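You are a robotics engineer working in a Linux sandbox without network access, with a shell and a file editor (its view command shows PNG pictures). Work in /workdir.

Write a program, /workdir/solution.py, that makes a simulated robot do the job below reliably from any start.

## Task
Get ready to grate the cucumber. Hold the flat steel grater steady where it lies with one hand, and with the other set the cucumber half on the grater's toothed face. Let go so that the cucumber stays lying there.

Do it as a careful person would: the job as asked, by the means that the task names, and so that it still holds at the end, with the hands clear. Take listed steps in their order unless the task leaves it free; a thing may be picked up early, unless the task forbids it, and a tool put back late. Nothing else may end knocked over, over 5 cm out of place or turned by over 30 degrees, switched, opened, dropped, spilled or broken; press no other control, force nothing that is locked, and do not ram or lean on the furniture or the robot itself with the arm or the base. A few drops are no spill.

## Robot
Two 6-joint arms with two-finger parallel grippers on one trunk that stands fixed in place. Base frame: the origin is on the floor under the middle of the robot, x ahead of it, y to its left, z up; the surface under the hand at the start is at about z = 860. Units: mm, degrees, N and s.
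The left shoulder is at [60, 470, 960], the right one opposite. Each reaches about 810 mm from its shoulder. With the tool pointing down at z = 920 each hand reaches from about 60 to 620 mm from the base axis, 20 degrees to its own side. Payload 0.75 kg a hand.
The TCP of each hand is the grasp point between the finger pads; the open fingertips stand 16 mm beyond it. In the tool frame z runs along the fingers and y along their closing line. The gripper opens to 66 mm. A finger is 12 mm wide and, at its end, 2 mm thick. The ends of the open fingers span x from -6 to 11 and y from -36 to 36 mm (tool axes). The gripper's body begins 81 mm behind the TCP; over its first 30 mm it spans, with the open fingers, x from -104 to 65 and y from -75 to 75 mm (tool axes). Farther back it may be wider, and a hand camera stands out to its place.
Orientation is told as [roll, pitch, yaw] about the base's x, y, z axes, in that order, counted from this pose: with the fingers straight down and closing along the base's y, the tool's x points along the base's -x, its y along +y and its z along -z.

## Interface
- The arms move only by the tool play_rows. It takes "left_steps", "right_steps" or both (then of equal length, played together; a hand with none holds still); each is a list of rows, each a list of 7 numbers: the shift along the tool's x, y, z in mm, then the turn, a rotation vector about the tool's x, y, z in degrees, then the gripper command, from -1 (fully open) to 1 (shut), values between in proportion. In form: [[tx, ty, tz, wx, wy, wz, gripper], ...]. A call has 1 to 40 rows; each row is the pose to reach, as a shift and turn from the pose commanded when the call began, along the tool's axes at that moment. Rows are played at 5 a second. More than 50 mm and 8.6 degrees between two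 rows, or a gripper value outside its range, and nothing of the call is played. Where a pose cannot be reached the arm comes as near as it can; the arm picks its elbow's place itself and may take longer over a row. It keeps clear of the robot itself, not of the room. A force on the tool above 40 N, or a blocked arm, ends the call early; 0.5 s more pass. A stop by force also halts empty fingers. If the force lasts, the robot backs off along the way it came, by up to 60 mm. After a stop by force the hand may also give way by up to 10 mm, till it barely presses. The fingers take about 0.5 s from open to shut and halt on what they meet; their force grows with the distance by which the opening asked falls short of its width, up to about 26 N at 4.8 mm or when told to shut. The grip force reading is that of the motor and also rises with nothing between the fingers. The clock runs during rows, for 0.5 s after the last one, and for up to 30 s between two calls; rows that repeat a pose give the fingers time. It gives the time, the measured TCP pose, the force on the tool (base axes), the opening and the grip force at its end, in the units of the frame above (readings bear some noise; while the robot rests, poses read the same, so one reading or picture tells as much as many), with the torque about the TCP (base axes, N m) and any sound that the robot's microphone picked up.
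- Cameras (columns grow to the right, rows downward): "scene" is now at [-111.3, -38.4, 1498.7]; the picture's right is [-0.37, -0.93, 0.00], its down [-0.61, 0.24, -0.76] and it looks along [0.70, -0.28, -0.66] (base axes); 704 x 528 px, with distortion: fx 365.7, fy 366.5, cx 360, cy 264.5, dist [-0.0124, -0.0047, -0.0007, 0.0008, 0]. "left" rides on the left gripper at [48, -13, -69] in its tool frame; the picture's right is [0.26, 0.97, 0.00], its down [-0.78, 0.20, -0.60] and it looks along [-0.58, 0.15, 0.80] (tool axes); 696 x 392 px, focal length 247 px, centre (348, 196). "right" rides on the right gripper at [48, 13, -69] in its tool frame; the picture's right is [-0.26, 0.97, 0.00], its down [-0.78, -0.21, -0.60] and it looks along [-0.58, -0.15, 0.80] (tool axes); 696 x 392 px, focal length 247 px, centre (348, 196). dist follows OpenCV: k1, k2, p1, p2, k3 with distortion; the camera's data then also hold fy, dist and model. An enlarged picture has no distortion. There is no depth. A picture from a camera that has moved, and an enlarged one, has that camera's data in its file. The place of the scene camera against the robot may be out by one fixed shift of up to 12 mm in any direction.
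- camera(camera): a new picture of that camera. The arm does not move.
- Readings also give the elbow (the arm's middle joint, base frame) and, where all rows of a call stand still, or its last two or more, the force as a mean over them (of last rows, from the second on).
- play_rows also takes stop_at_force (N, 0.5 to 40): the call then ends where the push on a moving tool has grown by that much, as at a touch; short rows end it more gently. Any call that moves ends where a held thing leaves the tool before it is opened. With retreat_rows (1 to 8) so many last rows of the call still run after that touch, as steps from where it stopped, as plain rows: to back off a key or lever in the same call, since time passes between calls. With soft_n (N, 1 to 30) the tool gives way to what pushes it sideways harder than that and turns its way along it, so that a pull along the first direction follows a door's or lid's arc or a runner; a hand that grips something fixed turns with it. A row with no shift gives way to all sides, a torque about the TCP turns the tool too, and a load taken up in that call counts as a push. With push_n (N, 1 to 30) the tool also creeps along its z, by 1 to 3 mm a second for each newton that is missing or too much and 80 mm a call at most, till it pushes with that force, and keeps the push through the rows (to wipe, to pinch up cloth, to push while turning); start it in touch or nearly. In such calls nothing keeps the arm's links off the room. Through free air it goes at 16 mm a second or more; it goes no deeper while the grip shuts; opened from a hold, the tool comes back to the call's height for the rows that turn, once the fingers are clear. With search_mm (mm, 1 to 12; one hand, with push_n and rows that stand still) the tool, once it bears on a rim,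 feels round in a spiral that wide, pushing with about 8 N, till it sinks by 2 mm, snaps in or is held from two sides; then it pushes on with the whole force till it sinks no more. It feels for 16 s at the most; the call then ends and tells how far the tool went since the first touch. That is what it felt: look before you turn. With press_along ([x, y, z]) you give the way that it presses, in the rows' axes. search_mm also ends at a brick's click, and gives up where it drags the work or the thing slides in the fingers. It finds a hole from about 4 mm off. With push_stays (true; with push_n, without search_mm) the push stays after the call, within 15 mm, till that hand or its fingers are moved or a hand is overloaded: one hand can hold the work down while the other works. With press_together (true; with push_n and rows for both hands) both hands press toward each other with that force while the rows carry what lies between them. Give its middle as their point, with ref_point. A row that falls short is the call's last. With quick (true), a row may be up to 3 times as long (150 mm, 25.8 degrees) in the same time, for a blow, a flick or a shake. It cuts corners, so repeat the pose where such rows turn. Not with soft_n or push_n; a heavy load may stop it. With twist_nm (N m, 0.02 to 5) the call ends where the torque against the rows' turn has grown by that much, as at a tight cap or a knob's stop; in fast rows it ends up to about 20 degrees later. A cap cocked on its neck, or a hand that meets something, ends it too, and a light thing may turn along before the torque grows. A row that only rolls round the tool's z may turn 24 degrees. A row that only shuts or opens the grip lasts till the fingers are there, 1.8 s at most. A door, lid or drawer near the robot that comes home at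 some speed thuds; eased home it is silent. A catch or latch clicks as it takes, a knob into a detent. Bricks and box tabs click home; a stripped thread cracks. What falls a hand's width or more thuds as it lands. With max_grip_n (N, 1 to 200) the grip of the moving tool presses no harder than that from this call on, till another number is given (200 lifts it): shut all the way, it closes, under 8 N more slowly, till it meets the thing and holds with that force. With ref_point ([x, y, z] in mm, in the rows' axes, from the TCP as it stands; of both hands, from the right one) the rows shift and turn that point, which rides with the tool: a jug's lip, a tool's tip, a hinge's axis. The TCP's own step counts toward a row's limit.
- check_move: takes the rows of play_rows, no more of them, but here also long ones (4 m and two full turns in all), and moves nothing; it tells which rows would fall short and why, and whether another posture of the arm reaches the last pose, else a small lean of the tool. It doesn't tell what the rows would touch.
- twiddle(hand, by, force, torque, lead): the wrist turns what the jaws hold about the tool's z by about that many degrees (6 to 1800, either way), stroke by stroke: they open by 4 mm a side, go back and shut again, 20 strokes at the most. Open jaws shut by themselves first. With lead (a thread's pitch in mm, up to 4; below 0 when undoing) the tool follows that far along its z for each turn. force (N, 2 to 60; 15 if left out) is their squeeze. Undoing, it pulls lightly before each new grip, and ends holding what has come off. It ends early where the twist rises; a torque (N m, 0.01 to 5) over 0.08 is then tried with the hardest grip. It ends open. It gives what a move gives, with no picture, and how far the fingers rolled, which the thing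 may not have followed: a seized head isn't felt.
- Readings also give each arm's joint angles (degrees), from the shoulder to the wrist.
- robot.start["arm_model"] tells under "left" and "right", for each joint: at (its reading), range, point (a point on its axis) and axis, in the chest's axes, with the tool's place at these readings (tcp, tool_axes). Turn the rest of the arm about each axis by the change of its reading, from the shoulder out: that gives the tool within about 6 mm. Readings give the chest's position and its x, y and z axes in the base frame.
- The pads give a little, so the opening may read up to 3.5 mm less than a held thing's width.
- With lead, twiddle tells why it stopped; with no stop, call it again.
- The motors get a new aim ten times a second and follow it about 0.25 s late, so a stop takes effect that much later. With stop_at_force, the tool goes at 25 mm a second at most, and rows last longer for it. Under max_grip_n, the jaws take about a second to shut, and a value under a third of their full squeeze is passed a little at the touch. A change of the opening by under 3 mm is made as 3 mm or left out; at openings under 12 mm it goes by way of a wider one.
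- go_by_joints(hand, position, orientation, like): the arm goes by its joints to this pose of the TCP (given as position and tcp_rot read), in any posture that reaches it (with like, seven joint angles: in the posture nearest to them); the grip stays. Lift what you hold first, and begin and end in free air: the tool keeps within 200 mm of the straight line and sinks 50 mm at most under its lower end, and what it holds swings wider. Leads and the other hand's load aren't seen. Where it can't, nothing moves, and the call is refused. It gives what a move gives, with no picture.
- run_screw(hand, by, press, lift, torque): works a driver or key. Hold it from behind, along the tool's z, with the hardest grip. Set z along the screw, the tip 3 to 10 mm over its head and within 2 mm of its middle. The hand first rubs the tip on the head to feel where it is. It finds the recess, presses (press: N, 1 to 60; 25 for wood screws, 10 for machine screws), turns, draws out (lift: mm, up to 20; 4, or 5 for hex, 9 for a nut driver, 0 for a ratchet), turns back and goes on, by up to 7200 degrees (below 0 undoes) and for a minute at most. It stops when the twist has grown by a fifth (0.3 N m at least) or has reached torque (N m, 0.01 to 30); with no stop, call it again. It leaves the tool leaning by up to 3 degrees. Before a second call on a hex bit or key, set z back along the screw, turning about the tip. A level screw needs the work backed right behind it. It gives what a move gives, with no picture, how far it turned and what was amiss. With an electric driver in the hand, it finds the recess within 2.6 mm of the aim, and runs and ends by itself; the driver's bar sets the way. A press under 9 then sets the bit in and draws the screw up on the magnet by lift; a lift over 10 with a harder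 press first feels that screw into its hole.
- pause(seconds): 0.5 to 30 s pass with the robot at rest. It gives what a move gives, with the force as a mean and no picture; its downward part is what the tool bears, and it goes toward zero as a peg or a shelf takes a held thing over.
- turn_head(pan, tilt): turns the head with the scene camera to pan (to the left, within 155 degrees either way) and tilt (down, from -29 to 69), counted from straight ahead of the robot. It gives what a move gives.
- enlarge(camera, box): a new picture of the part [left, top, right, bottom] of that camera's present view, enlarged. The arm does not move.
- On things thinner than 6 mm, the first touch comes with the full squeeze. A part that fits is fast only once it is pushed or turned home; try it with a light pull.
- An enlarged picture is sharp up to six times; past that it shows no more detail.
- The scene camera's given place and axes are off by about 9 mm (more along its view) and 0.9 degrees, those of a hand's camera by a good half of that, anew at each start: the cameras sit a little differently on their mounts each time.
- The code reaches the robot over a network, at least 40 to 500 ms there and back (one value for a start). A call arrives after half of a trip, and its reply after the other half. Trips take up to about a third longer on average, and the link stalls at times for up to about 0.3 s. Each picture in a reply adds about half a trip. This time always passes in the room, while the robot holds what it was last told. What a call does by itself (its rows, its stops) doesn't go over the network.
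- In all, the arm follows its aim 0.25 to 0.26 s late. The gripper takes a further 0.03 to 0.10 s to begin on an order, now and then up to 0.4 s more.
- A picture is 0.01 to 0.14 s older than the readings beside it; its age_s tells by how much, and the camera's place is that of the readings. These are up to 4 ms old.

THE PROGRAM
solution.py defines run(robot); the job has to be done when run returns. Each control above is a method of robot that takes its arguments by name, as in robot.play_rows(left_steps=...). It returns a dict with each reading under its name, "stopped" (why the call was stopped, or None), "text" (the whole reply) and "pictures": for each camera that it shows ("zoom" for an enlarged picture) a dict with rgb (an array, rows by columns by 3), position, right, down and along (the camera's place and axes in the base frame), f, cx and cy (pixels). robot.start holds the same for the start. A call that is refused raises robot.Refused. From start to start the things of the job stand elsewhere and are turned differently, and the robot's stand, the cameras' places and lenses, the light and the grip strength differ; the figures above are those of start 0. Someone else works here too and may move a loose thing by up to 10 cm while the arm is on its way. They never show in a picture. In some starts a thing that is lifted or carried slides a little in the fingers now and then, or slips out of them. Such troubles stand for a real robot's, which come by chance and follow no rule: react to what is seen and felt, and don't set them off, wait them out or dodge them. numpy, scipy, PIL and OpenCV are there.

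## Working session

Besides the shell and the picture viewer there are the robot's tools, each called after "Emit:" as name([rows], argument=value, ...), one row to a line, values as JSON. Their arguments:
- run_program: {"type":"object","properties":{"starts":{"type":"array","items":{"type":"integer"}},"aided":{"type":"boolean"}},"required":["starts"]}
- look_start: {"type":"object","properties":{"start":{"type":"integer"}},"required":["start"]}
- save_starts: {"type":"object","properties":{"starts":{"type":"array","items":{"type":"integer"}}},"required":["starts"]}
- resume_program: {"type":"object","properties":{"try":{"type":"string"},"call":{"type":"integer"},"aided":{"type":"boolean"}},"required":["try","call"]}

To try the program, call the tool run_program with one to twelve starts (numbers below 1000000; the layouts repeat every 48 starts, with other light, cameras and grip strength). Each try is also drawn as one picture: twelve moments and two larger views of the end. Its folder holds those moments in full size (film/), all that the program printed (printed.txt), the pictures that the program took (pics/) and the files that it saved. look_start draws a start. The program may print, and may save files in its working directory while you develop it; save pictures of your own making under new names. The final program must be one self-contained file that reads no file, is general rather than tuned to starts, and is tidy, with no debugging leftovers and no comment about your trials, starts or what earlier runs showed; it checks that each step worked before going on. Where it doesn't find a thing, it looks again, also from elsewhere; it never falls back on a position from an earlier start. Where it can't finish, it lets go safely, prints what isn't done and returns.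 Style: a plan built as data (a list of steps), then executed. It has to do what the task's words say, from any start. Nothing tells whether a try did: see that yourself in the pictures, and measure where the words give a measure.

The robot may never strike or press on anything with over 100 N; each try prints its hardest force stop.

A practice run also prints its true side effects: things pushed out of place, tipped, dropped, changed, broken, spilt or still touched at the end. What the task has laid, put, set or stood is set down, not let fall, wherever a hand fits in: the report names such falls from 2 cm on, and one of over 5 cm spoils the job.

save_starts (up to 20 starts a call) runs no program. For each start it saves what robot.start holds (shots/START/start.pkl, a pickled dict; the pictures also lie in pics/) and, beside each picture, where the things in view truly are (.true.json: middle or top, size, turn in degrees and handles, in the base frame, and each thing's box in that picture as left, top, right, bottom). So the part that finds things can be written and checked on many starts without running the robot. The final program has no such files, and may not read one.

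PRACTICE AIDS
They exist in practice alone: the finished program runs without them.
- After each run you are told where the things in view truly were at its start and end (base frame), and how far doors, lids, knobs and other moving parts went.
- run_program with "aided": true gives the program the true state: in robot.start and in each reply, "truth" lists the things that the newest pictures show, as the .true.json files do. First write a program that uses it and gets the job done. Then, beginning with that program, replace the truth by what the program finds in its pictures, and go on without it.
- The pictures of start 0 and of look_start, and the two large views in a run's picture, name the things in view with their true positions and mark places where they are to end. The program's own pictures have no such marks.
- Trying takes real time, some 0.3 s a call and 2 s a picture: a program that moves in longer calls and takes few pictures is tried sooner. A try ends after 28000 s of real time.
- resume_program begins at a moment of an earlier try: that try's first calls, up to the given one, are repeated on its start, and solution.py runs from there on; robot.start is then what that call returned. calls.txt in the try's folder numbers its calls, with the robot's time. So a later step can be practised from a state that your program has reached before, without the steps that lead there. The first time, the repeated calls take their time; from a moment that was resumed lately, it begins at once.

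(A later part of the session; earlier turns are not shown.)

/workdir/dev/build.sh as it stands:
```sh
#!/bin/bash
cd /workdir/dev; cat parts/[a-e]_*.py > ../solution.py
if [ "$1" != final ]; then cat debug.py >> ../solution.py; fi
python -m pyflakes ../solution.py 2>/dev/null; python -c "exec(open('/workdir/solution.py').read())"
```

```bash
cd /workdir/dev; cat parts/c_arm.py parts/d_planning.py
```

```text
# ---------------------------------------------------------------- the arms

# Balls (x, y, z, radius in tool axes) that enclose the fingers, the gripper's body, the camera and the wrist.
HAND_BALLS = np.array([(4, -28, -10, 20), (4, 28, -10, 20), (0, -42, -55, 24), (0, 42, -55, 24),
                       (0, -48, -96, 30), (0, 0, -96, 35), (0, 48, -96, 30), (55, 0, -80, 28),
                       (-45, 0, -100, 25), (-83, 0, -100, 28), (0, 0, -145, 38), (0, 0, -200, 42)], float)
WRIST_LENGTH, WRIST_REACH, LEAST_ELBOW = 200.0, 597.0, 32.0
SQUEEZE = 14  # N: firm, but it neither crushes the cucumber nor twists the grater


class Arm:
    """One arm with its gripper and camera. Commands lead the soft joints by what their friction holds back."""

    def __init__(self, robot, side):
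        self.robot, self.side = robot, side
        model, chest = robot.start["arm_model"][side], np.array(robot.start["chest position"], float)
        self.used = [k for k, axis in enumerate(model["axis"]) if np.linalg.norm(axis) > 0.5]
        self.zero, self.limits, points, axes = (np.array(model[key], float)[self.used]
                                                for key in ("at", "range", "point", "axis"))
        self.points, self.axes = points + chest, axes / np.linalg.norm(axes, axis=1, keepdims=True)
        self.home = pose(model["tcp"] + chest, Rotation.from_matrix(np.array(model["tool_axes"]).T).as_matrix())
        self.shoulder = self.points[1]
        self.leads = {1: np.array([0.15, 0.55, 0.35, 0.3, 0.35, 0.3]), -1: -np.array([0.15, 1.8, 0.6, 0.3, 0.35, 0.3])}
        self.grip = -1.0
        self.read(robot.start)
        self.command = self.pose
        self.backdrop = View(robot.start["pictures"][side])
        self.backdrop.frame = np.linalg.inv(self.pose) @ self.backdrop.frame
        self.camera_shift = None

    def read(self, reply):
        angles = Rotation.from_euler("xyz", reply[self.side + "_tcp_rot"], degrees=True)
        self.pose = pose(reply[self.side + "_position"], angles.as_matrix() @ FINGERS_DOWN)
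        self.joints = self.solve(self.pose, np.array(reply[self.side + "_joint angles"], float)[self.used])[0]
        self.gap = reply[self.side + "_finger_gap"]

    def forward(self, joints):
        """The tool's pose, and each joint's axis and a point on it."""
        frame, lines = np.eye(4), []
        for axis, point, angle in zip(self.axes, self.points, joints - self.zero):
            lines.append((frame[:3, :3] @ axis, apply(frame, point)))
            spin = turn(axis * angle)
            frame = frame @ pose(point - spin @ point, spin)
        return frame @ self.home, np.array(lines)

    def solve(self, target, joints):
        """The joint angles for a pose, next to the given ones, and whether they reach it."""
        for _ in range(40):
            frame, lines = self.forward(joints)
            spin = cv2.Rodrigues(target[:3, :3] @ frame[:3, :3].T)[0].ravel()
            miss = np.r_[target[:3, 3] - frame[:3, 3], WRIST_LENGTH * spin]
            if np.linalg.norm(miss) < 0.03:
                break
            slopes = np.c_[np.cross(lines[:, 0], frame[:3, 3] - lines[:, 1]), WRIST_LENGTH * lines[:, 0]]
            step = np.degrees(np.linalg.solve(slopes @ slopes.T + 4 * np.eye(6), slopes @ miss))
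            joints = np.clip(joints + step * min(1, 20 / np.abs(step).max()), *self.limits.T)
        return joints, np.linalg.norm(miss) < 0.5

    def route(self, joints, targets, step):
        """The joint angles on straight ways through the targets, or None where the arm can't follow."""
        track, last = [joints], self.forward(joints)[0]
        for target in targets:
            for frame in between(last, target, step, step / 4):
                joints, reached = self.solve(frame, joints)
                if not reached:
                    return None
                track.append(joints)
            last = target
        return np.array(track)

    def stretch(self, tool):
        """How far the wrist lies from the shoulder at this pose of the tool."""
        return np.linalg.norm(tool[:3, 3] - WRIST_LENGTH * tool[:3, 2] - self.shoulder)

    def balls(self, joints):
        """Middles and radii of balls that enclose the hand and the forearm."""
        tool, lines = self.forward(joints)
        forearm = np.linspace(lines[2, 1], apply(tool, HAND_BALLS[-1, :3]), 6)
        return np.vstack([apply(tool, HAND_BALLS[:, :3]), forearm]), np.r_[HAND_BALLS[:, 3], [38] * len(forearm)]

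    def play(self, commands, rest=2):
        """Play these commands as they are. Tells whether the arm went through all of them."""
        path = [self.command]
        for command in commands:
            path += between(path[-1], command, 45, 8)
        path = path[1:] + [path[-1]] * rest
        for first in range(0, len(path), 40):
            steps = [np.linalg.inv(self.command) @ frame for frame in path[first:first + 40]]
            rows = [np.r_[step[:3, 3], turn_of(step[:3, :3]), self.grip].tolist() for step in steps]
            reply = self.robot.play_rows(**{self.side + "_steps": rows}, max_grip_n=SQUEEZE)
            self.read(reply)
            if reply["stopped"] or "out of reach" in reply["text"]:
                self.command = self.pose
                return False
            self.command = self.command @ steps[-1]
        return True

    def follow(self, track):
        """Go through these joint angles, and learn how far the joints trail their commands."""
        lead = self.solve(self.command, self.joints)[0] - self.joints
        turned_at, way, commands = track[0], np.zeros(6), []
        for joints in track[1:]:
            moved = np.abs(joints - turned_at) > 0.12
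            way, turned_at = np.where(moved, np.sign(joints - turned_at), way), np.where(moved, joints, turned_at)
            wanted = np.where(way > 0, self.leads[1], np.where(way < 0, self.leads[-1], lead))
            lead = np.where((len(track) < 4) & (way * lead > way * wanted), lead, wanted)
            commands.append(self.forward(joints + lead)[0])
        if not self.play(commands):
            return False
        trail = self.solve(self.command, self.joints)[0] - self.joints
        for k in np.nonzero(way * (self.joints - track[0]) > 0.3)[0]:
            self.leads[way[k]][k] += 0.6 * (trail[k] - self.leads[way[k]][k])
        return True

    def move(self, target, step=25.0):
        """Go straight to a pose, by so many mm a row. Friction alone can stop a call, so a stop is tried again."""
        for _ in range(3):
            track = self.route(self.joints, [target], step)
            need(track is not None, f"the {self.side} arm can't reach its aim")
            if self.follow(track):
                return
        raise Failed(f"the {self.side} arm is held up")

    def settle(self, target, step=8.0, tolerance=2.0):
        for _ in range(3):
            if apart(self.pose, target)[0] > tolerance:
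                self.move(target, step)

    def sink(self, mm, unbend=0.0):
        """Lower the command by the shoulder, so that no other joint turns back. Tells whether the call went through."""
        shoulder, elbow = np.eye(6)[1:3]
        joints = self.solve(self.command, self.joints)[0] - unbend * elbow
        swing = shoulder * np.degrees(mm / np.linalg.norm((self.pose[:3, 3] - self.shoulder)[:2]))
        return self.play([self.forward(joints + share * swing)[0] for share in np.linspace(0, 1, 2 + int(abs(mm) / 6))[1:]])

    def rise_to(self, height):
        """Go up without swerving. A stretched arm's elbow helps, or the shoulder's friction would read as a push."""
        for _ in range(8):
            if self.pose[2, 3] > height - 5:
                return
            self.sink(min(self.pose[2, 3] - height, -9), 0.9 if self.joints[2] < 45 else 0)
        raise Failed(f"the {self.side} arm doesn't rise")

    def relax(self):
        """Command the middle of the joints' play, where the arm neither creeps nor presses."""
        self.play([self.forward(self.joints + (self.leads[1] + self.leads[-1]) / 2)[0]])

    def open_to(self, gap, rest=4):
        self.grip = float(np.clip(1 - 2 * gap / FULL_OPENING, -1, 1))
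        self.play([], rest)

    def look(self):
        view = View(self.robot.camera(camera=self.side)["pictures"][self.side])
        self.pose = view.frame @ np.linalg.inv(self.backdrop.frame)
        self.joints = self.solve(self.pose, self.joints)[0]
        view.frame = shifted(view.frame, self.pose[:3, :3] @ self.camera_shift)
        view.pivot, view.wobble = self.pose[:3, 3], 1.0
        return view

    def add_backdrop(self):
        """Keep each pixel's brightest value: that leaves the dark fingers on a bright ground."""
        picture = self.robot.camera(camera=self.side)["pictures"][self.side]
        self.backdrop.rgb = np.maximum(self.backdrop.rgb, View(picture).rgb)


# ---------------------------------------------------------------- choosing how to take and lay the cucumber

PARKED = {"left": pose([300, 380, 1080], tool_axes()), "right": pose([290, -480, 1080], tool_axes())}
GRIP_ABOVE_AXIS, CARRY_HEIGHT = 8.5, 44.0
FIRST_LOOK = (30, 55, 25)
LOW_CORNERS = np.vstack([grid([44, 66], [-2, 26], [-67, -89]), grid([-20, 20], [-75, 75], [-81]),
                         grid([-35, 35], [-40, 0, 40], [-81])])

# A hold and a grasp's grip are poses of the tool in the cucumber's frame; the grip may be rolled about it.
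Grasp = namedtuple("Grasp", "cost grip opening")
Transfer = namedtuple("Transfer", "cost hold grasp place")


def holds():
    """Ways to hold the cucumber across its width, as a cost and the tool's pose in the cucumber's frame."""
    choices = []
    for heading, pitch, x in product((0, 180), (15, 22, 29, 35, 41, 46, 51), (4, -4, 11, 18)):
        cost = abs(pitch - 25) / 8 + max(pitch - 42, 0) / 4 + abs(x - CUCUMBER_BALANCE) / 7 + (x < 0)
        choices.append((cost, pose([x, 0, GRIP_ABOVE_AXIS], tool_axes(heading, pitch))))
    return sorted(choices, key=lambda choice: choice[0])


def lifted(tool):
    return drawn_back(tool, CARRY_HEIGHT, 0, 6)


def over(place):
    return drawn_back(place, CARRY_HEIGHT - 14, 0, 6)


def survey_pose(place):
    return drawn_back(place, 25, 65, 45)


class Planner:
    """Knows the room that the plate, the grater and the left arm take up, and what the right arm can reach."""

    def __init__(self, arm, other, plate, grater):
        self.arm, self.plate, self.grater = arm, plate, grater
        self.other = other.balls(other.joints)
        self.parked = arm.solve(PARKED[arm.side], arm.joints)[0]

    def ground(self, points, margin=0.0):
        """The height of what lies under these points, each thing widened by the margin."""
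        radii = [PLATE_RADIUS - 22 - margin, PLATE_RADIUS - 7 - margin, PLATE_RADIUS + margin, PLATE_RADIUS + margin + 1]
        height = TABLE + np.interp(np.linalg.norm(points[:, :2] - self.plate[:2], axis=1), radii,
                                   [PLATE_FLOOR, PLATE_RIM, PLATE_RIM, 0])
        x, y, _ = within(self.grater, points).T
        on_grater = (np.abs(x) < 125 + margin) & (np.abs(y) < np.where(x > -12, 33, 15) + margin)
        return np.where(on_grater, np.maximum(height, GRATER_HEIGHT - x * np.tan(np.radians(GRATER_DIP))), height)

    def room(self, tool, opening):
        """The height that is to spare under the fingers and under the rest of the hand, whichever is less."""
        fingers = [(x, side * (opening / 2 + out), z) for side in (-1, 1) for x, out, z in
                   ((0, 0, 16), (11, 0, 16), (11, 3, 16), (0, 3, 16), (13, 9, 0), (-3, 9, 0), (15, 15, -16))]
        fingers, body = apply(tool, fingers), apply(tool, LOW_CORNERS)
        return min((fingers[:, 2] - self.ground(fingers, 4)).min(),
                   (body[:, 2] - np.maximum(self.ground(body, 10), TABLE + 10)).min() - 10)

    def track(self, joints, targets):
        """The joint angles through the targets, if the arm gets there at ease and clear of the other arm."""
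        if max(map(self.arm.stretch, targets)) > WRIST_REACH:
            return None
        track = self.arm.route(joints, targets, 60)
        if track is None or track[:, 2].min() < LEAST_ELBOW or np.abs(np.diff(track, axis=0)).max() > 40:
            return None
        if (track < self.arm.limits[:, 0] + 5).any() or (track > self.arm.limits[:, 1] - 5).any():
            return None
        return track if min(map(self.clearance, track)) > 12 else None

    def clearance(self, joints):
        (middles, radii), (other_middles, other_radii) = self.arm.balls(joints), self.other
        return (np.linalg.norm(middles[:, None] - other_middles, axis=2) - radii[:, None] - other_radii).min()

    def strain(self, tool):
        return (max(self.arm.stretch(tool) - (WRIST_REACH - 55), 0) / 20) ** 2

    def grasp(self, cucumber, hold):
        """The best grasp for this hold and the joint angles there, or None."""
        choices = []
        for roll, opening in product((0, -10, 10), (58, 50)):
            grip = pose([0, 0, 0], turn([roll, 0, 0])) @ hold
            room, strain = self.room(cucumber @ grip, opening), self.strain(cucumber @ grip)
            if room > 1.5:
                choices.append(Grasp(abs(roll) / 4 + (58 - opening) / 4 + max(6 - room, 0) / 3 + strain, grip, opening))
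        for grasp in sorted(choices, key=lambda choice: choice.cost):
            tool = cucumber @ grasp.grip
            track = self.track(self.parked, [drawn_back(tool, *FIRST_LOOK), tool, lifted(tool)])
            if track is not None:
                return grasp, track[-1]
        return None

    def on_face(self):
        """Ways for the cucumber to lie on the grater's face, as a cost and its frame."""
        choices = []
        for x, y, yaw, tip in product((0, -10, -20), (0, -5), range(-175, 180, 10), (0, -6, 6)):
            frame = self.grater @ lying(FACE_MIDDLE + [x, y, CUCUMBER_RADIUS], yaw, tip) @ pose([-CUCUMBER_BALANCE, 0, 0])
            across = abs((yaw + 90) % 180 - 90)
            choices.append((abs(x) / 8 + abs(y) / 3 + abs(tip) / 3 + across / 15, frame))
        return choices

    def on_table(self, spots):
        """Ways for the cucumber to lie at these spots, along the arm."""
        choices = []
        for (k, spot), skew in product(enumerate(spots), (0, -20, 20, 180, 160, 200)):
            x, y = (self.grater[:3, 3] - self.arm.shoulder)[:2]
            choices.append((k + abs((skew + 90) % 180 - 90) / 20, lying(spot, np.degrees(np.arctan2(y, x)) + skew)))
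        return choices

    def place(self, joints, hold, seats):
        """The cheapest of the seats that the arm reaches with this hold, as a cost and the tool's pose, or None."""
        tools = [(cost, seat @ hold) for cost, seat in seats]
        tools = [(cost + self.strain(tool), tool) for cost, tool in tools if self.arm.stretch(tool) < WRIST_REACH]
        tools = [(cost, tool) for cost, tool in sorted(tools, key=lambda choice: choice[0]) if self.room(tool, 50) > 1.5]
        for cost, tool in tools[:25]:
            if self.track(joints, [over(tool), tool, survey_pose(tool)]) is not None:
                return cost, tool
        return None

    def transfer(self, cucumber, seats):
        """The best way to take the cucumber from where it lies to one of the seats, or None."""
        best = None
        for cost, hold in holds():
            if best and cost >= best.cost:
                break
            grasp, joints = self.grasp(cucumber, hold) or (None, None)
            place = grasp and self.place(joints, hold, seats)
            if place and (not best or cost + grasp.cost + place[0] < best.cost):
                best = Transfer(cost + grasp.cost + place[0], hold, grasp, place[1])
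        return best
```

```bash
cd /workdir/dev; cat parts/e_job.py; cat debug.py
```

```text
# ---------------------------------------------------------------- the steps of the job

HEAD_POSES = [(-5, 47), (-25, 52), (12, 42)]
LOOKOUTS = {"left": [(380, 200, -20), (330, 60, -30)], "right": [(370, -130, 50), (330, -280, 20), (400, -380, 0)]}
BARE_SPOTS = [(390, 330), (290, 400), (420, 260), (350, 480), (440, 400)]
HANDLE_GRIP = pose([-98, 0, 4], tool_axes(0, 35 + GRATER_DIP))


class Job:
    def __init__(self, robot):
        self.robot = robot
        self.left, self.right = Arm(robot, "left"), Arm(robot, "right")
        self.scene_shift, self.face_rise = np.zeros(3), 0.0
        self.grater = self.plate = self.cucumber = self.scene = self.transfer = None
        self.sighted = self.taken_from = self.measured_for = None

    # Looking and getting about

    def views(self, arm):
        """Pictures of the table: from the head, from the head turned, and then from this arm's camera."""
        for pan, tilt in HEAD_POSES:
            self.robot.turn_head(pan=pan, tilt=tilt)
            self.scene = View(self.robot.camera(camera="scene")["pictures"]["scene"])
            self.scene.frame = shifted(self.scene.frame, self.scene_shift)
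            yield self.scene
        for x, y, heading in LOOKOUTS[arm.side]:
            arm.move(pose([x, y, 1040], tool_axes(heading)))
            yield arm.look()

    def closer(self, view, spot, radius):
        """An enlarged picture around a spot if the view is the head's, else the view itself."""
        if view is not self.scene:
            return view
        half = np.array([1.0, 0.75]) * radius / view.pixel_size(spot)
        middle = np.clip(view.project(spot), half + 1, view.size - half - 1)
        box = [int(edge) for edge in (*(middle - half), *(middle + half))]
        close = View(self.robot.enlarge(camera="scene", box=box)["pictures"]["zoom"])
        close.frame = shifted(close.frame, self.scene_shift)
        return close

    def park(self, arm):
        arm.rise_to(TABLE + 100)
        if apart(arm.pose, PARKED[arm.side])[0] > 30:
            arm.move(PARKED[arm.side], 35)

    def approach(self, arm, grasp, stages, sight, leeway):
        """Come down to a grasp by stages, aiming anew at each with what sight makes of a picture."""
        for k, stage in enumerate(stages):
            arm.move(drawn_back(grasp, *stage), 8 if k else 30)
            seen = sight(grasp)
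            distance, angle = apart(seen, grasp)
            need(distance < (15 if k else leeway) and angle < 16, "the thing to take has been moved")
            grasp = seen
        for _ in range(4):
            arm.move(grasp, 6)
            seen = sight(grasp)
            need(apart(seen, grasp)[0] < 12, "the thing to take has been moved")
            grasp = shifted(grasp, (seen - grasp)[:3, 3] / 2)
            if np.all(np.abs(within(arm.pose, grasp[:3, 3])) < [4, 3, 4]):
                break
        need(apart(arm.pose, grasp)[0] < 9, "the fingers don't get to their place")
        return grasp

    def planner(self):
        return Planner(self.right, self.left, self.plate, self.grater)

    def move_all_by(self, shift):
        """Bring what the head has seen into line with what a hand has seen."""
        self.scene_shift = self.scene_shift + shift
        self.plate, self.grater = self.plate + shift, shifted(self.grater, shift)
        if self.cucumber is not None:
            self.cucumber = shifted(self.cucumber, shift)
        if self.transfer is not None:
            self.transfer = self.transfer._replace(place=shifted(self.transfer.place, shift))

    # The grater

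    def calibrate_cameras(self):
        for arm, side in ((self.left, 1), (self.right, -1)):
            arm.open_to(FULL_OPENING, 1)
            for k, (x, y) in enumerate(BARE_SPOTS):
                if arm.camera_shift is None:
                    arm.move(pose([x, side * y, 1080], tool_axes()), 35)
                    arm.add_backdrop()
                    arm.camera_shift = mount_shift(arm.backdrop) if k else None
            need(arm.camera_shift is not None, f"the {arm.side} camera doesn't make out its fingertips")

    def find_grater(self):
        self.clear_hands()
        for view in self.views(self.left):
            for spot in dark_patches(view):
                along, across, yaw = grid(np.arange(35, 96, 10), [-10, 0, 10], np.arange(-180, 180, 6)).T
                middles = spot[:2] - along[:, None] * directions(yaw) - across[:, None] * directions(yaw + 90)
                close = self.closer(view, spot, 220)
                state = locate_grater(close, np.c_[middles, np.full(len(yaw), GRATER_HEIGHT), yaw])
                if state is not None:
                    self.grater = lying(state[:3], state[5], GRATER_DIP)
                    self.plate = locate_plate(close, state[:3])
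                    self.measured_for = None
                    return
        raise Failed("the grater isn't in sight")

    def hold_grater(self):
        arm = self.left

        def sight(grasp):
            view, expected = arm.look(), grasp @ np.linalg.inv(HANDLE_GRIP)
            state = locate_grater(view, scattered(shifted(expected, UP * (GRATER_HEIGHT - expected[2, 3])), 20))
            need(state is not None, "the grater isn't where it was")
            seen = seen_as(state, GRATER_DIP) @ HANDLE_GRIP
            return pose(view.levelled(seen[:3, 3], [*state[3:5], 0]), seen[:3, :3])

        first_aim = self.grater @ HANDLE_GRIP
        grasp = self.approach(arm, first_aim, [(85, 0, 45), (45, 0, 15), (20, 0, 3)], sight, 70)
        self.move_all_by((grasp - first_aim)[:3, 3] * [1, 1, 0])
        arm.relax()
        arm.open_to(HANDLE_WIDTH + 10, 2)
        arm.open_to(0)
        self.check_grater_held()

    def check_grater_held(self):
        need(abs(self.left.gap - HANDLE_WIDTH + 1.5) < 4.5, "the left hand doesn't hold the grater's handle")

    def measure_face(self):
        """See the face from where the right hand will come, as that arm reads its own place."""
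        if self.measured_for is not None and apart(self.measured_for, self.transfer.place)[1] < 15:
            return
        self.right.open_to(FULL_OPENING, 1)
        for rise, back in ((0, 0), (25, 15), (10, 45)):
            self.right.move(drawn_back(survey_pose(self.transfer.place), rise, 0, back), 30)
            view = self.right.look()
            state = locate_grater(view, scattered(self.grater, 14))
            if state is not None:
                lean = [*state[3:5], state[5] - yaw_of(self.grater)]
                middle = view.levelled(apply(seen_as(state, GRATER_DIP), FACE_MIDDLE), lean)
                shift = middle - apply(self.grater, FACE_MIDDLE)
                if np.linalg.norm(shift) < 35 and np.abs(lean).max() < 12:
                    self.move_all_by(shift * [1, 1, 0])
                    self.transfer = self.way_to_face() or self.transfer
                    self.face_rise, self.measured_for = shift[2], self.transfer.place
                    return
        raise Failed("the right hand doesn't make out the grater's face")

    def release_grater(self):
        if self.left.grip > -1:
            for gap in (HANDLE_WIDTH + 4, HANDLE_WIDTH + 12, FULL_OPENING):
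                self.left.open_to(gap, 3)
        self.park(self.left)

    # The cucumber

    def find_cucumber(self):
        self.clear_right_hand()
        for view in self.views(self.right):
            found = locate_cucumber(view, TABLE + CUCUMBER_RADIUS, 4.5)
            if found is not None:
                height = self.planner().ground(found[None, :3, 3])[0] + CUCUMBER_RADIUS
                found = locate_cucumber(self.closer(view, found[:3, 3], 110), height, 2.0)
            if found is not None:
                unmoved = self.sighted is not None and apart(found, self.cucumber)[0] < 8
                self.cucumber = found
                if unmoved:
                    self.cucumber = shifted(found, (self.sighted - found)[:3, 3] * [1, 1, 0])
                self.sighted = None
                return
        raise Failed("the cucumber isn't in sight")

    def cucumber_off_face(self):
        return not on_face(self.grater, self.cucumber)

    def way_to_face(self):
        planner = self.planner()
        return planner.transfer(self.cucumber, planner.on_face())

    def choose_transfer(self):
        self.transfer = self.way_to_face()

    def lacks_transfer(self):
        return self.cucumber_off_face() and self.transfer is None

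    def lay_cucumber_handier(self):
        """No one hold serves both to take the cucumber and to set it on the face: first lay it along the arm."""
        planner = self.planner()
        self.transfer = planner.transfer(self.cucumber, planner.on_table(bare_spots(self.scene, self.plate)))
        need(self.transfer is not None, "the right hand can't get at the cucumber")
        self.pick_up_cucumber()
        self.set_down_cucumber()
        self.release_cucumber()
        self.find_cucumber()
        self.choose_transfer()
        need(self.transfer is not None, "the right hand can't bring the cucumber to the face")

    def pick_up_cucumber(self):
        arm, grasp = self.right, self.transfer.grasp

        def sight(aim):
            self.sighted = follow_cucumber(arm.look(), aim @ np.linalg.inv(grasp.grip))
            need(self.sighted is not None, "the cucumber isn't where it was")
            return self.sighted @ grasp.grip

        arm.open_to(grasp.opening, 1)
        self.approach(arm, self.cucumber @ grasp.grip, [FIRST_LOOK, (22, 18, 6)], sight, 36)
        self.sighted, self.taken_from = None, arm.pose
        arm.open_to(44, 2)
        arm.open_to(0)
        self.check_cucumber_held()
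        arm.rise_to(arm.pose[2, 3] + CARRY_HEIGHT)
        self.check_cucumber_held()

    def holds_cucumber(self):
        return self.right.grip == 1 and 28 < self.right.gap < 46

    def check_cucumber_held(self):
        need(self.holds_cucumber(), "the cucumber isn't in the right hand")

    def slide(self):
        """How far the cucumber sits off its planned place between the fingers, in its own axes."""
        view = self.right.look()
        view.frame = self.transfer.hold @ np.linalg.inv(self.right.pose) @ view.frame
        found = follow_cucumber(view, pose([0, 0, 0]))
        need(found is not None, "the cucumber isn't seen between the fingers")
        return found[:3, 3] * [1, 0.5, 0.5]

    def set_down_cucumber(self):
        arm, hold = self.right, self.transfer.hold
        seat = shifted(self.transfer.place, self.face_rise * UP) @ np.linalg.inv(hold)
        arm.move(over(seat @ hold), 20)
        self.check_cucumber_held()
        place = seat @ pose(-self.slide()) @ hold
        arm.settle(over(place), tolerance=4)
        self.touch_down(place)

    def touch_down(self, place):
        """Sink by small steps till the hand no longer follows them, then take the push away."""
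        arm = self.right
        arm.move(shifted(place, 14 * UP), 8)
        heights = [arm.pose[2, 3]]
        for _ in range(24):
            went_through = arm.sink(4)
            heights = heights + [arm.pose[2, 3]] if went_through else []
            self.check_cucumber_held()
            need(arm.pose[2, 3] > place[2, 3] - 22, "the cucumber finds nothing to rest on")
            if len(heights) > 3 and heights[-4] - heights[-1] < 3.5:
                need(heights[-1] < place[2, 3] + 20, "the cucumber rests too high")
                arm.sink(-18)
                return
        raise Failed("the cucumber doesn't come to rest")

    def release_cucumber(self, opening=FULL_OPENING):
        """Open little by little, so that the cucumber settles instead of rolling off."""
        arm = self.right
        for gap in np.arange(arm.gap + 4, opening, 3.5):
            arm.open_to(gap, 3)
        arm.rise_to(arm.pose[2, 3] + CARRY_HEIGHT)

    def check_cucumber_stays(self):
        self.right.move(survey_pose(self.transfer.place), 15)
        self.robot.pause(seconds=1.5)
        found = follow_cucumber(self.right.look(), self.transfer.place @ np.linalg.inv(self.transfer.hold))
        need(found is not None and on_face(self.grater, found), "the cucumber hasn't stayed on the face")

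    # The end

    def clear_right_hand(self):
        """Put back what the right hand holds, and take it out of the way."""
        if self.holds_cucumber():
            self.right.rise_to(lifted(self.taken_from)[2, 3])
            self.right.move(lifted(self.taken_from), 20)
            self.touch_down(self.taken_from)
            self.release_cucumber(self.transfer.grasp.opening)
        elif self.right.grip == 1:
            self.right.rise_to(TABLE + 80)
            self.right.open_to(FULL_OPENING)
        self.park(self.right)

    def clear_hands(self):
        self.clear_right_hand()
        self.release_grater()

    def check_result(self):
        self.robot.pause(seconds=2)
        self.find_cucumber()
        need(not self.cucumber_off_face(), "the cucumber doesn't lie on the face")


# ---------------------------------------------------------------- the plan

# After a setback the plan goes on from the step that again_from names. A step is left out unless only_if holds.
Step = namedtuple("Step", "name action again_from only_if", defaults=[lambda job: True])

PLAN = [
    Step("calibrate the hand cameras", Job.calibrate_cameras, "calibrate the hand cameras"),
    Step("find the grater", Job.find_grater, "find the grater"),
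    Step("hold the grater", Job.hold_grater, "find the grater"),
    Step("find the cucumber", Job.find_cucumber, "find the cucumber"),
    Step("choose how to take the cucumber", Job.choose_transfer, "find the cucumber", Job.cucumber_off_face),
    Step("lay the cucumber handier", Job.lay_cucumber_handier, "find the cucumber", Job.lacks_transfer),
    Step("measure the face", Job.measure_face, "find the grater", Job.cucumber_off_face),
    Step("check the hold on the grater", Job.check_grater_held, "find the grater", Job.cucumber_off_face),
    Step("pick up the cucumber", Job.pick_up_cucumber, "find the cucumber", Job.cucumber_off_face),
    Step("set the cucumber on the face", Job.set_down_cucumber, "find the cucumber", Job.cucumber_off_face),
    Step("let go of the cucumber", Job.release_cucumber, "find the cucumber", Job.cucumber_off_face),
    Step("see that the cucumber stays", Job.check_cucumber_stays, "find the cucumber", Job.cucumber_off_face),
    Step("clear the hands", Job.clear_hands, "clear the hands"),
    Step("check the result", Job.check_result, "find the grater"),
]
MOST_SETBACKS = 8


def run(robot):
    job, names = Job(robot), [step.name for step in PLAN]
    at, setbacks = 0, 0
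    while at < len(PLAN) and setbacks <= MOST_SETBACKS:
        step = PLAN[at]
        try:
            if step.only_if(job):
                step.action(job)
            at += 1
        except (Failed, robot.Refused) as trouble:
            print(f"Could not {step.name}: {trouble}.")
            at, setbacks = names.index(step.again_from), setbacks + 1
    if at == len(PLAN):
        print("The cucumber half lies on the grater's face and the hands are clear.")
        return
    for let_go in (job.clear_right_hand, job.release_grater):
        try:
            let_go()
        except (Failed, robot.Refused) as trouble:
            print(f"Could not clear a hand: {trouble}.")
    print("Not done: " + "; ".join(names[at:]) + ".")


# ==== development wrapper
import pickle, traceback, time
np.set_printoptions(precision=1, suppress=True, linewidth=220)
LOG, PICS, EXTRA = [], [], False
SAID = []
_print = print
def print(s): SAID.append(s); note("PRINT", s)
def note(*a):
    LOG.append(' '.join(f'{x:.2f}' if isinstance(x, float) else str(x) for x in a))
def describe(T):
    return f'{T[:3,3]} h{np.degrees(np.arctan2(-T[0,1],T[1,1])):.0f} p{np.degrees(np.arccos(-T[2,2])):.0f} r{np.degrees(np.arcsin(T[2,1])):.0f}'
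class Spy:
    def __init__(s, robot): s.r = robot; s.n = 0; s.truth = {}; s.clock = 0
    def __getattr__(s, k):
        a = getattr(s.r, k)
        if k in ('start', 'Refused'): return a
        def call(**kw):
            s.n += 1
            try: rep = a(**kw)
            except s.r.Refused as e: note('  REFUSED', k, e); raise
            s.clock = rep.get('clock', s.clock)
            if k == 'play_rows':
                side = 'left' if 'left_steps' in kw else 'right'
                if rep['stopped'] or 'out of reach' in rep['text'] or 'short' in rep['text'] or 'sound' in rep['text']:
                    note('  !!', s.n, side, rep['stopped'], [l for l in rep['text'].split('\n') if not l.startswith(('left_', 'right_', 'chest', 'clock', 'head'))])
                note(f'    .{s.n} t{s.clock:.1f} {side[0]} rows {len(kw[side+"_steps"])}', np.array(rep[side + '_position']), 'F', np.array(rep[side + '_force']), 'gap', rep[side + '_finger_gap'], rep[side + '_finger_force'], 'Lz', rep['left_position'][2], rep['left_force'][2])
            for cam, p in rep.get('pictures', {}).items():
                PICS.append((s.n, cam, p, rep.get('truth')))
            for x in rep.get('truth') or []:
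                if x['name'] in ('grater', 'cucumber half', 'plate'):
                    v = (tuple(x['centre']), x['yaw'], x['tilt'])
                    if s.truth.get(x['name']) != v: note('  truth', s.n, x['name'], *v)
                    s.truth[x['name']] = v
            return rep
        return call
def wrap(owner, name, after):
    f = owner[name] if isinstance(owner, dict) else getattr(owner, name)
    def g(*a, **k):
        r = f(*a, **k); after(r, *a, **k); return r
    if isinstance(owner, dict): owner[name] = g
    else: setattr(owner, name, g)
FITS = []
wrap(globals(), 'fit_grater', lambda r, *a: FITS.append(r))
wrap(globals(), 'locate_grater', lambda r, *a: note('  grater fit', len(PICS) - 1, *[(f[0], int(f[1]), float(f[2])) for f in [max(FITS[-4:], key=lambda f: f[1])]][0], [int(f[1]) for f in FITS[-4:]]))
wrap(globals(), 'mount_shift', lambda r, *a: note('  mount', r))
wrap(globals(), 'locate_plate', lambda r, *a: note('  plate', r))
wrap(globals(), 'locate_cucumber', lambda r, *a: note('  cucumber', len(PICS) - 1, None if r is None else (r[:3, 3], round(yaw_of(r)))))
wrap(globals(), 'follow_cucumber', lambda r, v, e: note('  follow', len(PICS) - 1, None if r is None else (r[:3, 3], round(yaw_of(r)), 'vs expected', within(e, r[:3, 3]))))
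wrap(Arm, 'move', lambda r, arm, t, *a: note('   move', arm.side[0], describe(t), 'err', arm.pose[:3, 3] - t[:3, 3], 'q', arm.joints))
wrap(Planner, 'transfer', lambda r, *a: note('  transfer', None if r is None else f'{r.cost:.1f} x{r.hold[0,3]:.0f} {describe(a[1] @ r.grasp.grip)} {r.grasp.opening} -> {describe(r.place)}'))
def extra_look(job):
    job.robot.camera(camera='left')
wrap(Arm, 'look', lambda v, arm: VIEWS.__setitem__(len(PICS) - 1, (v.frame.copy(), arm.pose.copy(), arm.gap)))
VIEWS = {}
def logged(step):
    def action(job):
        note(f'== {step.name} call {job.robot.n} t{job.robot.clock:.0f}')
        try:
            step.action(job)
        except Failed as e: note('FAILED', e); raise
    return step._replace(action=action)
PLAN[:] = map(logged, PLAN)
_run = run
def run(robot):
    try: _run(Spy(robot))
    except Exception: note(traceback.format_exc()); _print(LOG[-1][-600:])
    finally:
        _print(len(SAID), ' '.join(s[:70] for s in SAID[:3] if s[:3] != 'The'), SAID[-1][:16] if SAID else '')
        open('log.txt', 'w').write('\n'.join(LOG) + '\n'); pickle.dump(PICS, open('pics.pkl', 'wb')); pickle.dump(VIEWS, open('views.pkl', 'wb'))
```

```bash
cd /workdir/dev; ./build.sh; cat sm.py; cat t13.py; ls /workdir; ls /workdir/runs 2>/dev/null | tail -20
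```

```text
import sys,glob,re,numpy as np
for run in sorted(glob.glob(f'/workdir/runs/{sys.argv[1]}*'),key=lambda r:int(r.split('start')[1])):
    try: L=open(run+'/log.txt').read()
    except Exception: print(run,'no log'); continue
    def tr(n): return [(np.array(eval(a)),float(b),float(c)) for a,b,c in re.findall(r'truth \d+ '+n+r' (\([^)]*\)) (\S+) (\S+)',L)]
    g,c=tr('grater'),tr('cucumber half')
    s=''
    if g: s=f"g moved {g[-1][0]-g[0][0]} {g[-1][1]-g[0][1]:.0f} maxtilt {max(x[2] for x in g):.0f} cuc-face {c[-1][0]-g[-1][0]-[60,0,0]} yaw {c[-1][1]:.0f} tilt {c[-1][2]:.0f}"
    t=re.findall(r'\.(\d+) t([\d.]+)',L)[-1]
    print(run.split('start')[1],f't{t[1]}',s,'stops',L.count('!!'),[x[7:45] for x in re.findall('FAILED.*',L)][:4])
from t8 import *
from multiprocessing import Pool
r=R(); r.start=pickle.load(open('../shots/0/start.pkl','rb'))
PL=[(450,-50),(450,0),(450,50),(500,-50),(500,0),(500,50),(550,-50),(550,0),(550,50),(450,150)]
def one(a):
    k,mode=a; rg=np.random.default_rng(k); p=np.array([*PL[k%10],871.])+[*rg.normal(size=2)*6,0]; g=p+[-34,13,7]
    L,A=Arm(r,'left'),Arm(r,'right'); G=lying(g,0,GRATER_DIP)
    L.joints=L.route(L.joints,[PARKED['left'],pose(g+[-101,0,12],tool_axes(0,35))],30)[-1]
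    P=Planner(A,L,p,G); yaw=rg.uniform(-180,180)
    while 1:
        if mode=='table': c=p[:2]+[rg.uniform(-150,90),rg.uniform(-340,-160)]
        elif mode=='moved': c=p[:2]+[rg.uniform(-150,90),rg.uniform(-340,-160)]+100*directions(rg.uniform(0,360))
        else: c=p[:2]+rg.uniform(-90,90,2); yaw=rg.normal()*25+45+180*rg.integers(2)
        pts=apply(lying([*c,0],yaw),CUCUMBER[::5]*[1,1,0]); d=np.linalg.norm(pts[:,:2]-p[:2],axis=1)
        x,y,_=within(G,pts+[0,0,878]).T
        if mode!='plate' and d.min()>114: break
        if mode=='plate' and d.max()<108 and not ((abs(y)<28)&(abs(x)<122)).any(): break
    C=lying([*c,P.ground(np.array([[*c,0]]))[0]+19],yaw)
    T=P.transfer(C,P.on_face()); res='direct'
    if T is None:
        spots=np.array([(*(p[:2] + radius * way), 879) for radius in (195, 250) for way in directions([-100, -85, -115])])
        T=P.transfer(C,P.on_table(spots)); res='NONE'
        if T is not None: res='relay' if P.transfer(T.place@np.linalg.inv(T.hold),P.on_face()) else 'RELAY-NONE'
    return mode,res,p[:2],c-p[:2],round(yaw),None if res!='direct' else round(A.route(P.parked,[T.place],30)[-1][2])
if __name__=='__main__':
    Rs=Pool(2).map(one,[(k,m) for m in ('table','moved','plate') for k in range(50)],1)
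    from collections import Counter
    print(Counter((x[0],x[1]) for x in Rs)); print(sorted(x[5] for x in Rs if x[5])[:25])
    for x in Rs:
        if 'NONE' in x[1]: print(*x[:5],end='; ')
dev
pics
runs
shots
solution.py
start0
017_start22
017_start23
017_start24
017_start25
017_start27
017_start29
017_start30
017_start31
017_start8
018_start10018
018_start1009
018_start2017
018_start3026
018_start4060
018_start5023
018_start6062
018_start7011
018_start8029
018_start9057
019_start8029
```

Emit:
run_program(starts=[1009,4060,8029,5023,6,26,33,35], aided=true)

```text
start 1009: the program ran to its end; ended at 141 s after 81 calls; force stops 0; side effects: none; picture: runs/020_start1009/film.png
truly, at the start (base frame, mm): grater middle [466.0, 13.0, 878.0], turned -90.0 degrees; cucumber half middle [580.0, -188.0, 879.0], turned 106.0 degrees; plate middle [500.0, 0.0, 871.0], turned -90.0 degrees; teaspoon middle [650.0, -275.0, 867.0], turned -6.0 degrees; small glass bowl middle [640.0, 300.0, 884.0], turned -90.0 degrees; mask brush middle [640.0, -396.0, 864.0], turned 8.0 degrees; spoon middle [660.0, -335.0, 869.0], turned 3.0 degrees
truly, at the end (base frame, mm): grater middle [466.0, 14.0, 878.0], turned -90.0 degrees; cucumber half middle [525.0, -1.0, 893.0], turned 51.0 degrees; kitchen scale tare button middle [590.0, -609.0, 879.0], slid to -0.0 (shut 0.0, open 2.0); small glass bowl middle [640.0, 300.0, 884.0], turned -90.0 degrees; tea strainer middle [630.0, 500.0, 884.0], turned 75.0 degrees; mask brush middle [640.0, -396.0, 864.0], turned 8.0 degrees
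truly, parts that move: kitchen scale tare button slides from 0 (shut) to 2 (open) mm: -0 at the start, -0 to -0 on the way, -0 at the end
1  The cucumber hal

start 4060: the program ran to its end; ended at 130 s after 74 calls; force stops 0; side effects: none; picture: runs/020_start4060/film.png
truly, at the start (base frame, mm): grater middle [416.0, 163.0, 878.0], turned -90.0 degrees; cucumber half middle [401.0, -182.0, 879.0], turned 127.0 degrees; plate middle [450.0, 150.0, 871.0], turned -90.0 degrees; teaspoon middle [600.0, -125.0, 867.0], turned -6.0 degrees; mask brush middle [590.0, -246.0, 864.0], turned 8.0 degrees; spoon middle [610.0, -185.0, 869.0], turned 3.0 degrees; small glass bowl middle [590.0, 450.0, 884.0], turned -90.0 degrees
truly, at the end (base frame, mm): grater middle [415.0, 162.0, 878.0], turned -90.0 degrees; cucumber half middle [473.0, 166.0, 893.0], turned -130.0 degrees; kitchen scale tare button middle [540.0, -459.0, 879.0], slid to -0.0 (shut 0.0, open 2.0); plate middle [450.0, 150.0, 871.0], turned -90.0 degrees; small glass bowl middle [590.0, 450.0, 884.0], turned -90.0 degrees; kitchen scale middle [630.0, -410.0, 869.0], turned -94.0 degrees; mask brush middle [590.0, -246.0, 864.0], turned 8.0 degrees
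truly, parts that move: kitchen scale tare button slides from 0 (shut) to 2 (open) mm: -0 at the start, -0 to -0 on the way, -0 at the end
1  The cucumber hal

start 8029: the program ran to its end; ended at 120 s after 77 calls; force stops 0; side effects: none; picture: runs/020_start8029/film.png
truly, at the start (base frame, mm): grater middle [516.0, 64.0, 878.0], turned -90.0 degrees; cucumber half middle [617.0, -152.0, 879.0], turned -175.0 degrees; plate middle [550.0, 50.0, 871.0], turned -90.0 degrees; teaspoon middle [700.0, -225.0, 867.0], turned -6.0 degrees
truly, at the end (base frame, mm): grater middle [515.0, 61.0, 878.0], turned -90.0 degrees; cucumber half middle [570.0, 70.0, 894.0], turned -121.0 degrees; kitchen scale tare button middle [640.0, -559.0, 879.0], slid to -0.0 (shut 0.0, open 2.0); small glass bowl middle [690.0, 350.0, 884.0], turned -90.0 degrees
truly, parts that move: kitchen scale tare button slides from 0 (shut) to 2 (open) mm: -0 at the start, -0 to -0 on the way, -0 at the end
1  The cucumber hal

start 5023: the program ran to its end; ended at 136 s after 73 calls; force stops 1, the hardest at 40 N; side effects: none; picture: runs/020_start5023/film.png
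truly, at the start (base frame, mm): grater middle [416.0, 164.0, 878.0], turned -90.0 degrees; cucumber half middle [436.0, -50.0, 879.0], turned -137.0 degrees; plate middle [450.0, 150.0, 871.0], turned -90.0 degrees; teaspoon middle [600.0, -125.0, 867.0], turned -6.0 degrees; mask brush middle [591.0, -246.0, 864.0], turned 8.0 degrees; spoon middle [610.0, -185.0, 869.0], turned 3.0 degrees; small glass bowl middle [590.0, 450.0, 884.0], turned -90.0 degrees
truly, at the end (base frame, mm): grater middle [416.0, 161.0, 878.0], turned -90.0 degrees; cucumber half middle [468.0, 169.0, 894.0], turned -121.0 degrees; kitchen scale tare button middle [540.0, -459.0, 879.0], slid to -0.0 (shut 0.0, open 2.0); plate middle [450.0, 150.0, 871.0], turned -90.0 degrees; small glass bowl middle [590.0, 450.0, 884.0], turned -90.0 degrees; kitchen scale middle [630.0, -410.0, 869.0], turned -94.0 degrees
truly, parts that move: kitchen scale tare button slides from 0 (shut) to 2 (open) mm: -0 at the start, -0 to -0 on the way, -0 at the end
1  The cucumber hal

start 6: the program ran to its end; ended at 137 s after 76 calls; force stops 0; side effects: none; picture: runs/020_start6/film.png
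truly, at the start (base frame, mm): grater middle [516.0, 64.0, 878.0], turned -90.0 degrees; cucumber half middle [495.0, -247.0, 879.0], turned 135.0 degrees; plate middle [550.0, 50.0, 871.0], turned -90.0 degrees; sponge middle [680.0, 720.0, 876.0]; tea strainer middle [680.0, 550.0, 884.0], turned 75.0 degrees; dish brush middle [630.0, 1030.0, 930.0], turned -82.0 degrees; teaspoon middle [700.0, -225.0, 867.0], turned -6.0 degrees
truly, at the end (base frame, mm): grater middle [517.0, 63.0, 878.0], turned -91.0 degrees; cucumber half middle [568.0, 72.0, 894.0], turned -121.0 degrees; kitchen scale tare button middle [640.0, -559.0, 879.0], slid to -0.0 (shut 0.0, open 2.0); small glass bowl middle [690.0, 350.0, 884.0], turned -90.0 degrees
truly, parts that move: kitchen scale tare button slides from 0 (shut) to 2 (open) mm: -0 at the start, -0 to -0 on the way, -0 at the end
1  The cucumber hal

start 26: the program ran to its end; ended at 138 s after 81 calls; force stops 0; side effects: none; picture: runs/020_start26/film.png
truly, at the start (base frame, mm): grater middle [516.0, 64.0, 878.0], turned -90.0 degrees; cucumber half middle [556.0, -210.0, 879.0], turned 112.0 degrees; plate middle [550.0, 50.0, 871.0], turned -90.0 degrees; teaspoon middle [700.0, -225.0, 867.0], turned -6.0 degrees; small glass bowl middle [690.0, 350.0, 884.0], turned -90.0 degrees
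truly, at the end (base frame, mm): grater middle [516.0, 61.0, 878.0], turned -91.0 degrees; cucumber half middle [573.0, 51.0, 893.0], turned 40.0 degrees; kitchen scale tare button middle [640.0, -559.0, 879.0], slid to -0.0 (shut 0.0, open 2.0); small glass bowl middle [690.0, 350.0, 884.0], turned -90.0 degrees
truly, parts that move: kitchen scale tare button slides from 0 (shut) to 2 (open) mm: -0 at the start, -0 to -0 on the way, -0 at the end
1  The cucumber hal

start 33: the program ran to its end; ended at 148 s after 77 calls; force stops 0; side effects: none; picture: runs/020_start33/film.png
truly, at the start (base frame, mm): grater middle [466.0, 64.0, 878.0], turned -90.0 degrees; cucumber half middle [487.0, -189.0, 879.0], turned 47.0 degrees; plate middle [500.0, 50.0, 871.0], turned -90.0 degrees; teaspoon middle [650.0, -225.0, 867.0], turned -6.0 degrees; mask brush middle [641.0, -346.0, 864.0], turned 8.0 degrees; spoon middle [660.0, -285.0, 869.0], turned 3.0 degrees; small glass bowl middle [640.0, 350.0, 884.0], turned -90.0 degrees
truly, at the end (base frame, mm): grater middle [464.0, 63.0, 878.0], turned -90.0 degrees; cucumber half middle [521.0, 55.0, 893.0], turned 50.0 degrees; kitchen scale tare button middle [590.0, -559.0, 879.0], slid to -0.0 (shut 0.0, open 2.0); small glass bowl middle [640.0, 350.0, 884.0], turned -90.0 degrees; plate middle [500.0, 50.0, 871.0], turned -90.0 degrees; tea strainer middle [630.0, 550.0, 884.0], turned 75.0 degrees
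truly, parts that move: kitchen scale tare button slides from 0 (shut) to 2 (open) mm: -0 at the start, -0 to -0 on the way, -0 at the end
1  The cucumber hal

start 35: the program ran to its end; ended at 126 s after 75 calls; force stops 0; side effects: none; picture: runs/020_start35/film.png
truly, at the start (base frame, mm): grater middle [416.0, -37.0, 878.0], turned -90.0 degrees; cucumber half middle [440.0, -265.0, 879.0], turned -40.0 degrees; plate middle [450.0, -50.0, 871.0], turned -90.0 degrees; teaspoon middle [600.0, -325.0, 867.0], turned -6.0 degrees; spoon middle [610.0, -385.0, 869.0], turned 3.0 degrees; mask brush middle [590.0, -446.0, 864.0], turned 8.0 degrees; small glass bowl middle [590.0, 250.0, 884.0], turned -90.0 degrees; kitchen scale tare button middle [540.0, -659.0, 879.0], slid to -0.0 (shut 0.0, open 2.0); kitchen scale middle [630.0, -610.0, 869.0], turned -94.0 degrees
truly, at the end (base frame, mm): grater middle [416.0, -38.0, 878.0], turned -90.0 degrees; cucumber half middle [478.0, -35.0, 893.0], turned -157.0 degrees; tea strainer middle [580.0, 450.0, 884.0], turned 75.0 degrees; kitchen scale tare button middle [540.0, -659.0, 879.0], slid to -0.0 (shut 0.0, open 2.0); small glass bowl middle [590.0, 250.0, 884.0], turned -90.0 degrees; mask brush middle [590.0, -446.0, 864.0], turned 8.0 degrees; sponge middle [580.0, 620.0, 876.0]; kitchen scale middle [630.0, -610.0, 869.0], turned -94.0 degrees; spoon middle [610.0, -385.0, 869.0], turned 3.0 degrees; teaspoon middle [600.0, -325.0, 867.0], turned -6.0 degrees
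truly, parts that move: kitchen scale tare button slides from 0 (shut) to 2 (open) mm: -0 at the start, -0 to -0 on the way, -0 at the end
1  The cucumber hal
```

```bash
cd /workdir/dev; python sm.py 020; grep -n -B6 -A6 '!!' ../runs/020_start5023/log.txt | cut -c1-260
```

```text
6 t132.2 g moved [ 1. -1.  0.] -1 maxtilt 5 cuc-face [-9.  9. 16.] yaw -121 tilt 7 stops 0 []
26 t133.5 g moved [ 0. -3.  0.] -1 maxtilt 5 cuc-face [ -3. -10.  15.] yaw 40 tilt 3 stops 0 []
33 t142.5 g moved [-2. -1.  0.] 0 maxtilt 5 cuc-face [-3. -8. 15.] yaw 50 tilt 4 stops 0 []
35 t121.7 g moved [ 0. -1.  0.] 0 maxtilt 5 cuc-face [ 2.  3. 15.] yaw -157 tilt 8 stops 0 []
1009 t136.0 g moved [0. 1. 0.] 0 maxtilt 5 cuc-face [ -1. -15.  15.] yaw 51 tilt 22 stops 0 []
4060 t124.7 g moved [-1. -1.  0.] 0 maxtilt 5 cuc-face [-2.  4. 15.] yaw -130 tilt 7 stops 0 []
5023 t130.4 g moved [ 0. -3.  0.] 0 maxtilt 5 cuc-face [-8.  8. 16.] yaw -121 tilt 7 stops 1 []
8029 t115.5 g moved [-1. -3.  0.] 0 maxtilt 5 cuc-face [-5.  9. 16.] yaw -121 tilt 7 stops 0 []
91-    .53 t96.3 r rows 3 [456.1 152.4 899.8] F [-11.1 -18.1  -3.4] gap 47.10 0.00 Lz 893.00 1.10
92-    .54 t97.8 r rows 3 [455.9 152.6 898.9] F [15.1 25.   0.6] gap 50.10 0.10 Lz 893.00 0.40
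93-    .55 t99.3 r rows 3 [456.4 152.9 898.1] F [16.  24.5 -0.5] gap 54.00 0.10 Lz 893.00 0.00
94-    .56 t100.7 r rows 3 [455.5 152.1 900. ] F [ -9.9 -17.6  -4.9] gap 57.00 0.10 Lz 893.00 1.00
95-    .57 t102.2 r rows 3 [456.2 152.7 899.1] F [17.6 24.2  0.3] gap 60.90 0.10 Lz 893.00 0.80
96-    .58 t103.7 r rows 3 [455.6 152.1 900.2] F [-11.2 -17.2  -4.9] gap 63.90 0.10 Lz 893.00 0.60
97:  !! 59 right stopped in row 10 (right hand): the force on the tool passed its limit at 40 N (the readings are from after the stop); the commanded pose is now the measured one ["right joints allow a turn about the tool's z of: [170.0, -180.0]", 'stops so fa
98-    .59 t106.7 r rows 10 [458.7 156.9 941.9] F [-16.9 -27.3  -4.2] gap 63.90 0.10 Lz 893.00 0.60
99-== see that the cucumber stays call 59 t107
100-    .60 t109.4 r rows 9 [405.4  71.9 959.9] F [ 7.6 14.6 -4. ] gap 63.90 0.10 Lz 893.00 0.40
101-   move r [404.5  70.9 967.8] h55 p49 r4 err [ 0.9  1.  -7.9] q [57.2 31.3 77.   2.2 22.5  2.7]
102-  follow 17 (array([459.9, 157.7, 899.5]), -123, 'vs expected', array([ 9.4, -1.9,  6.8]))
103-== clear the hands call 62 t112
```

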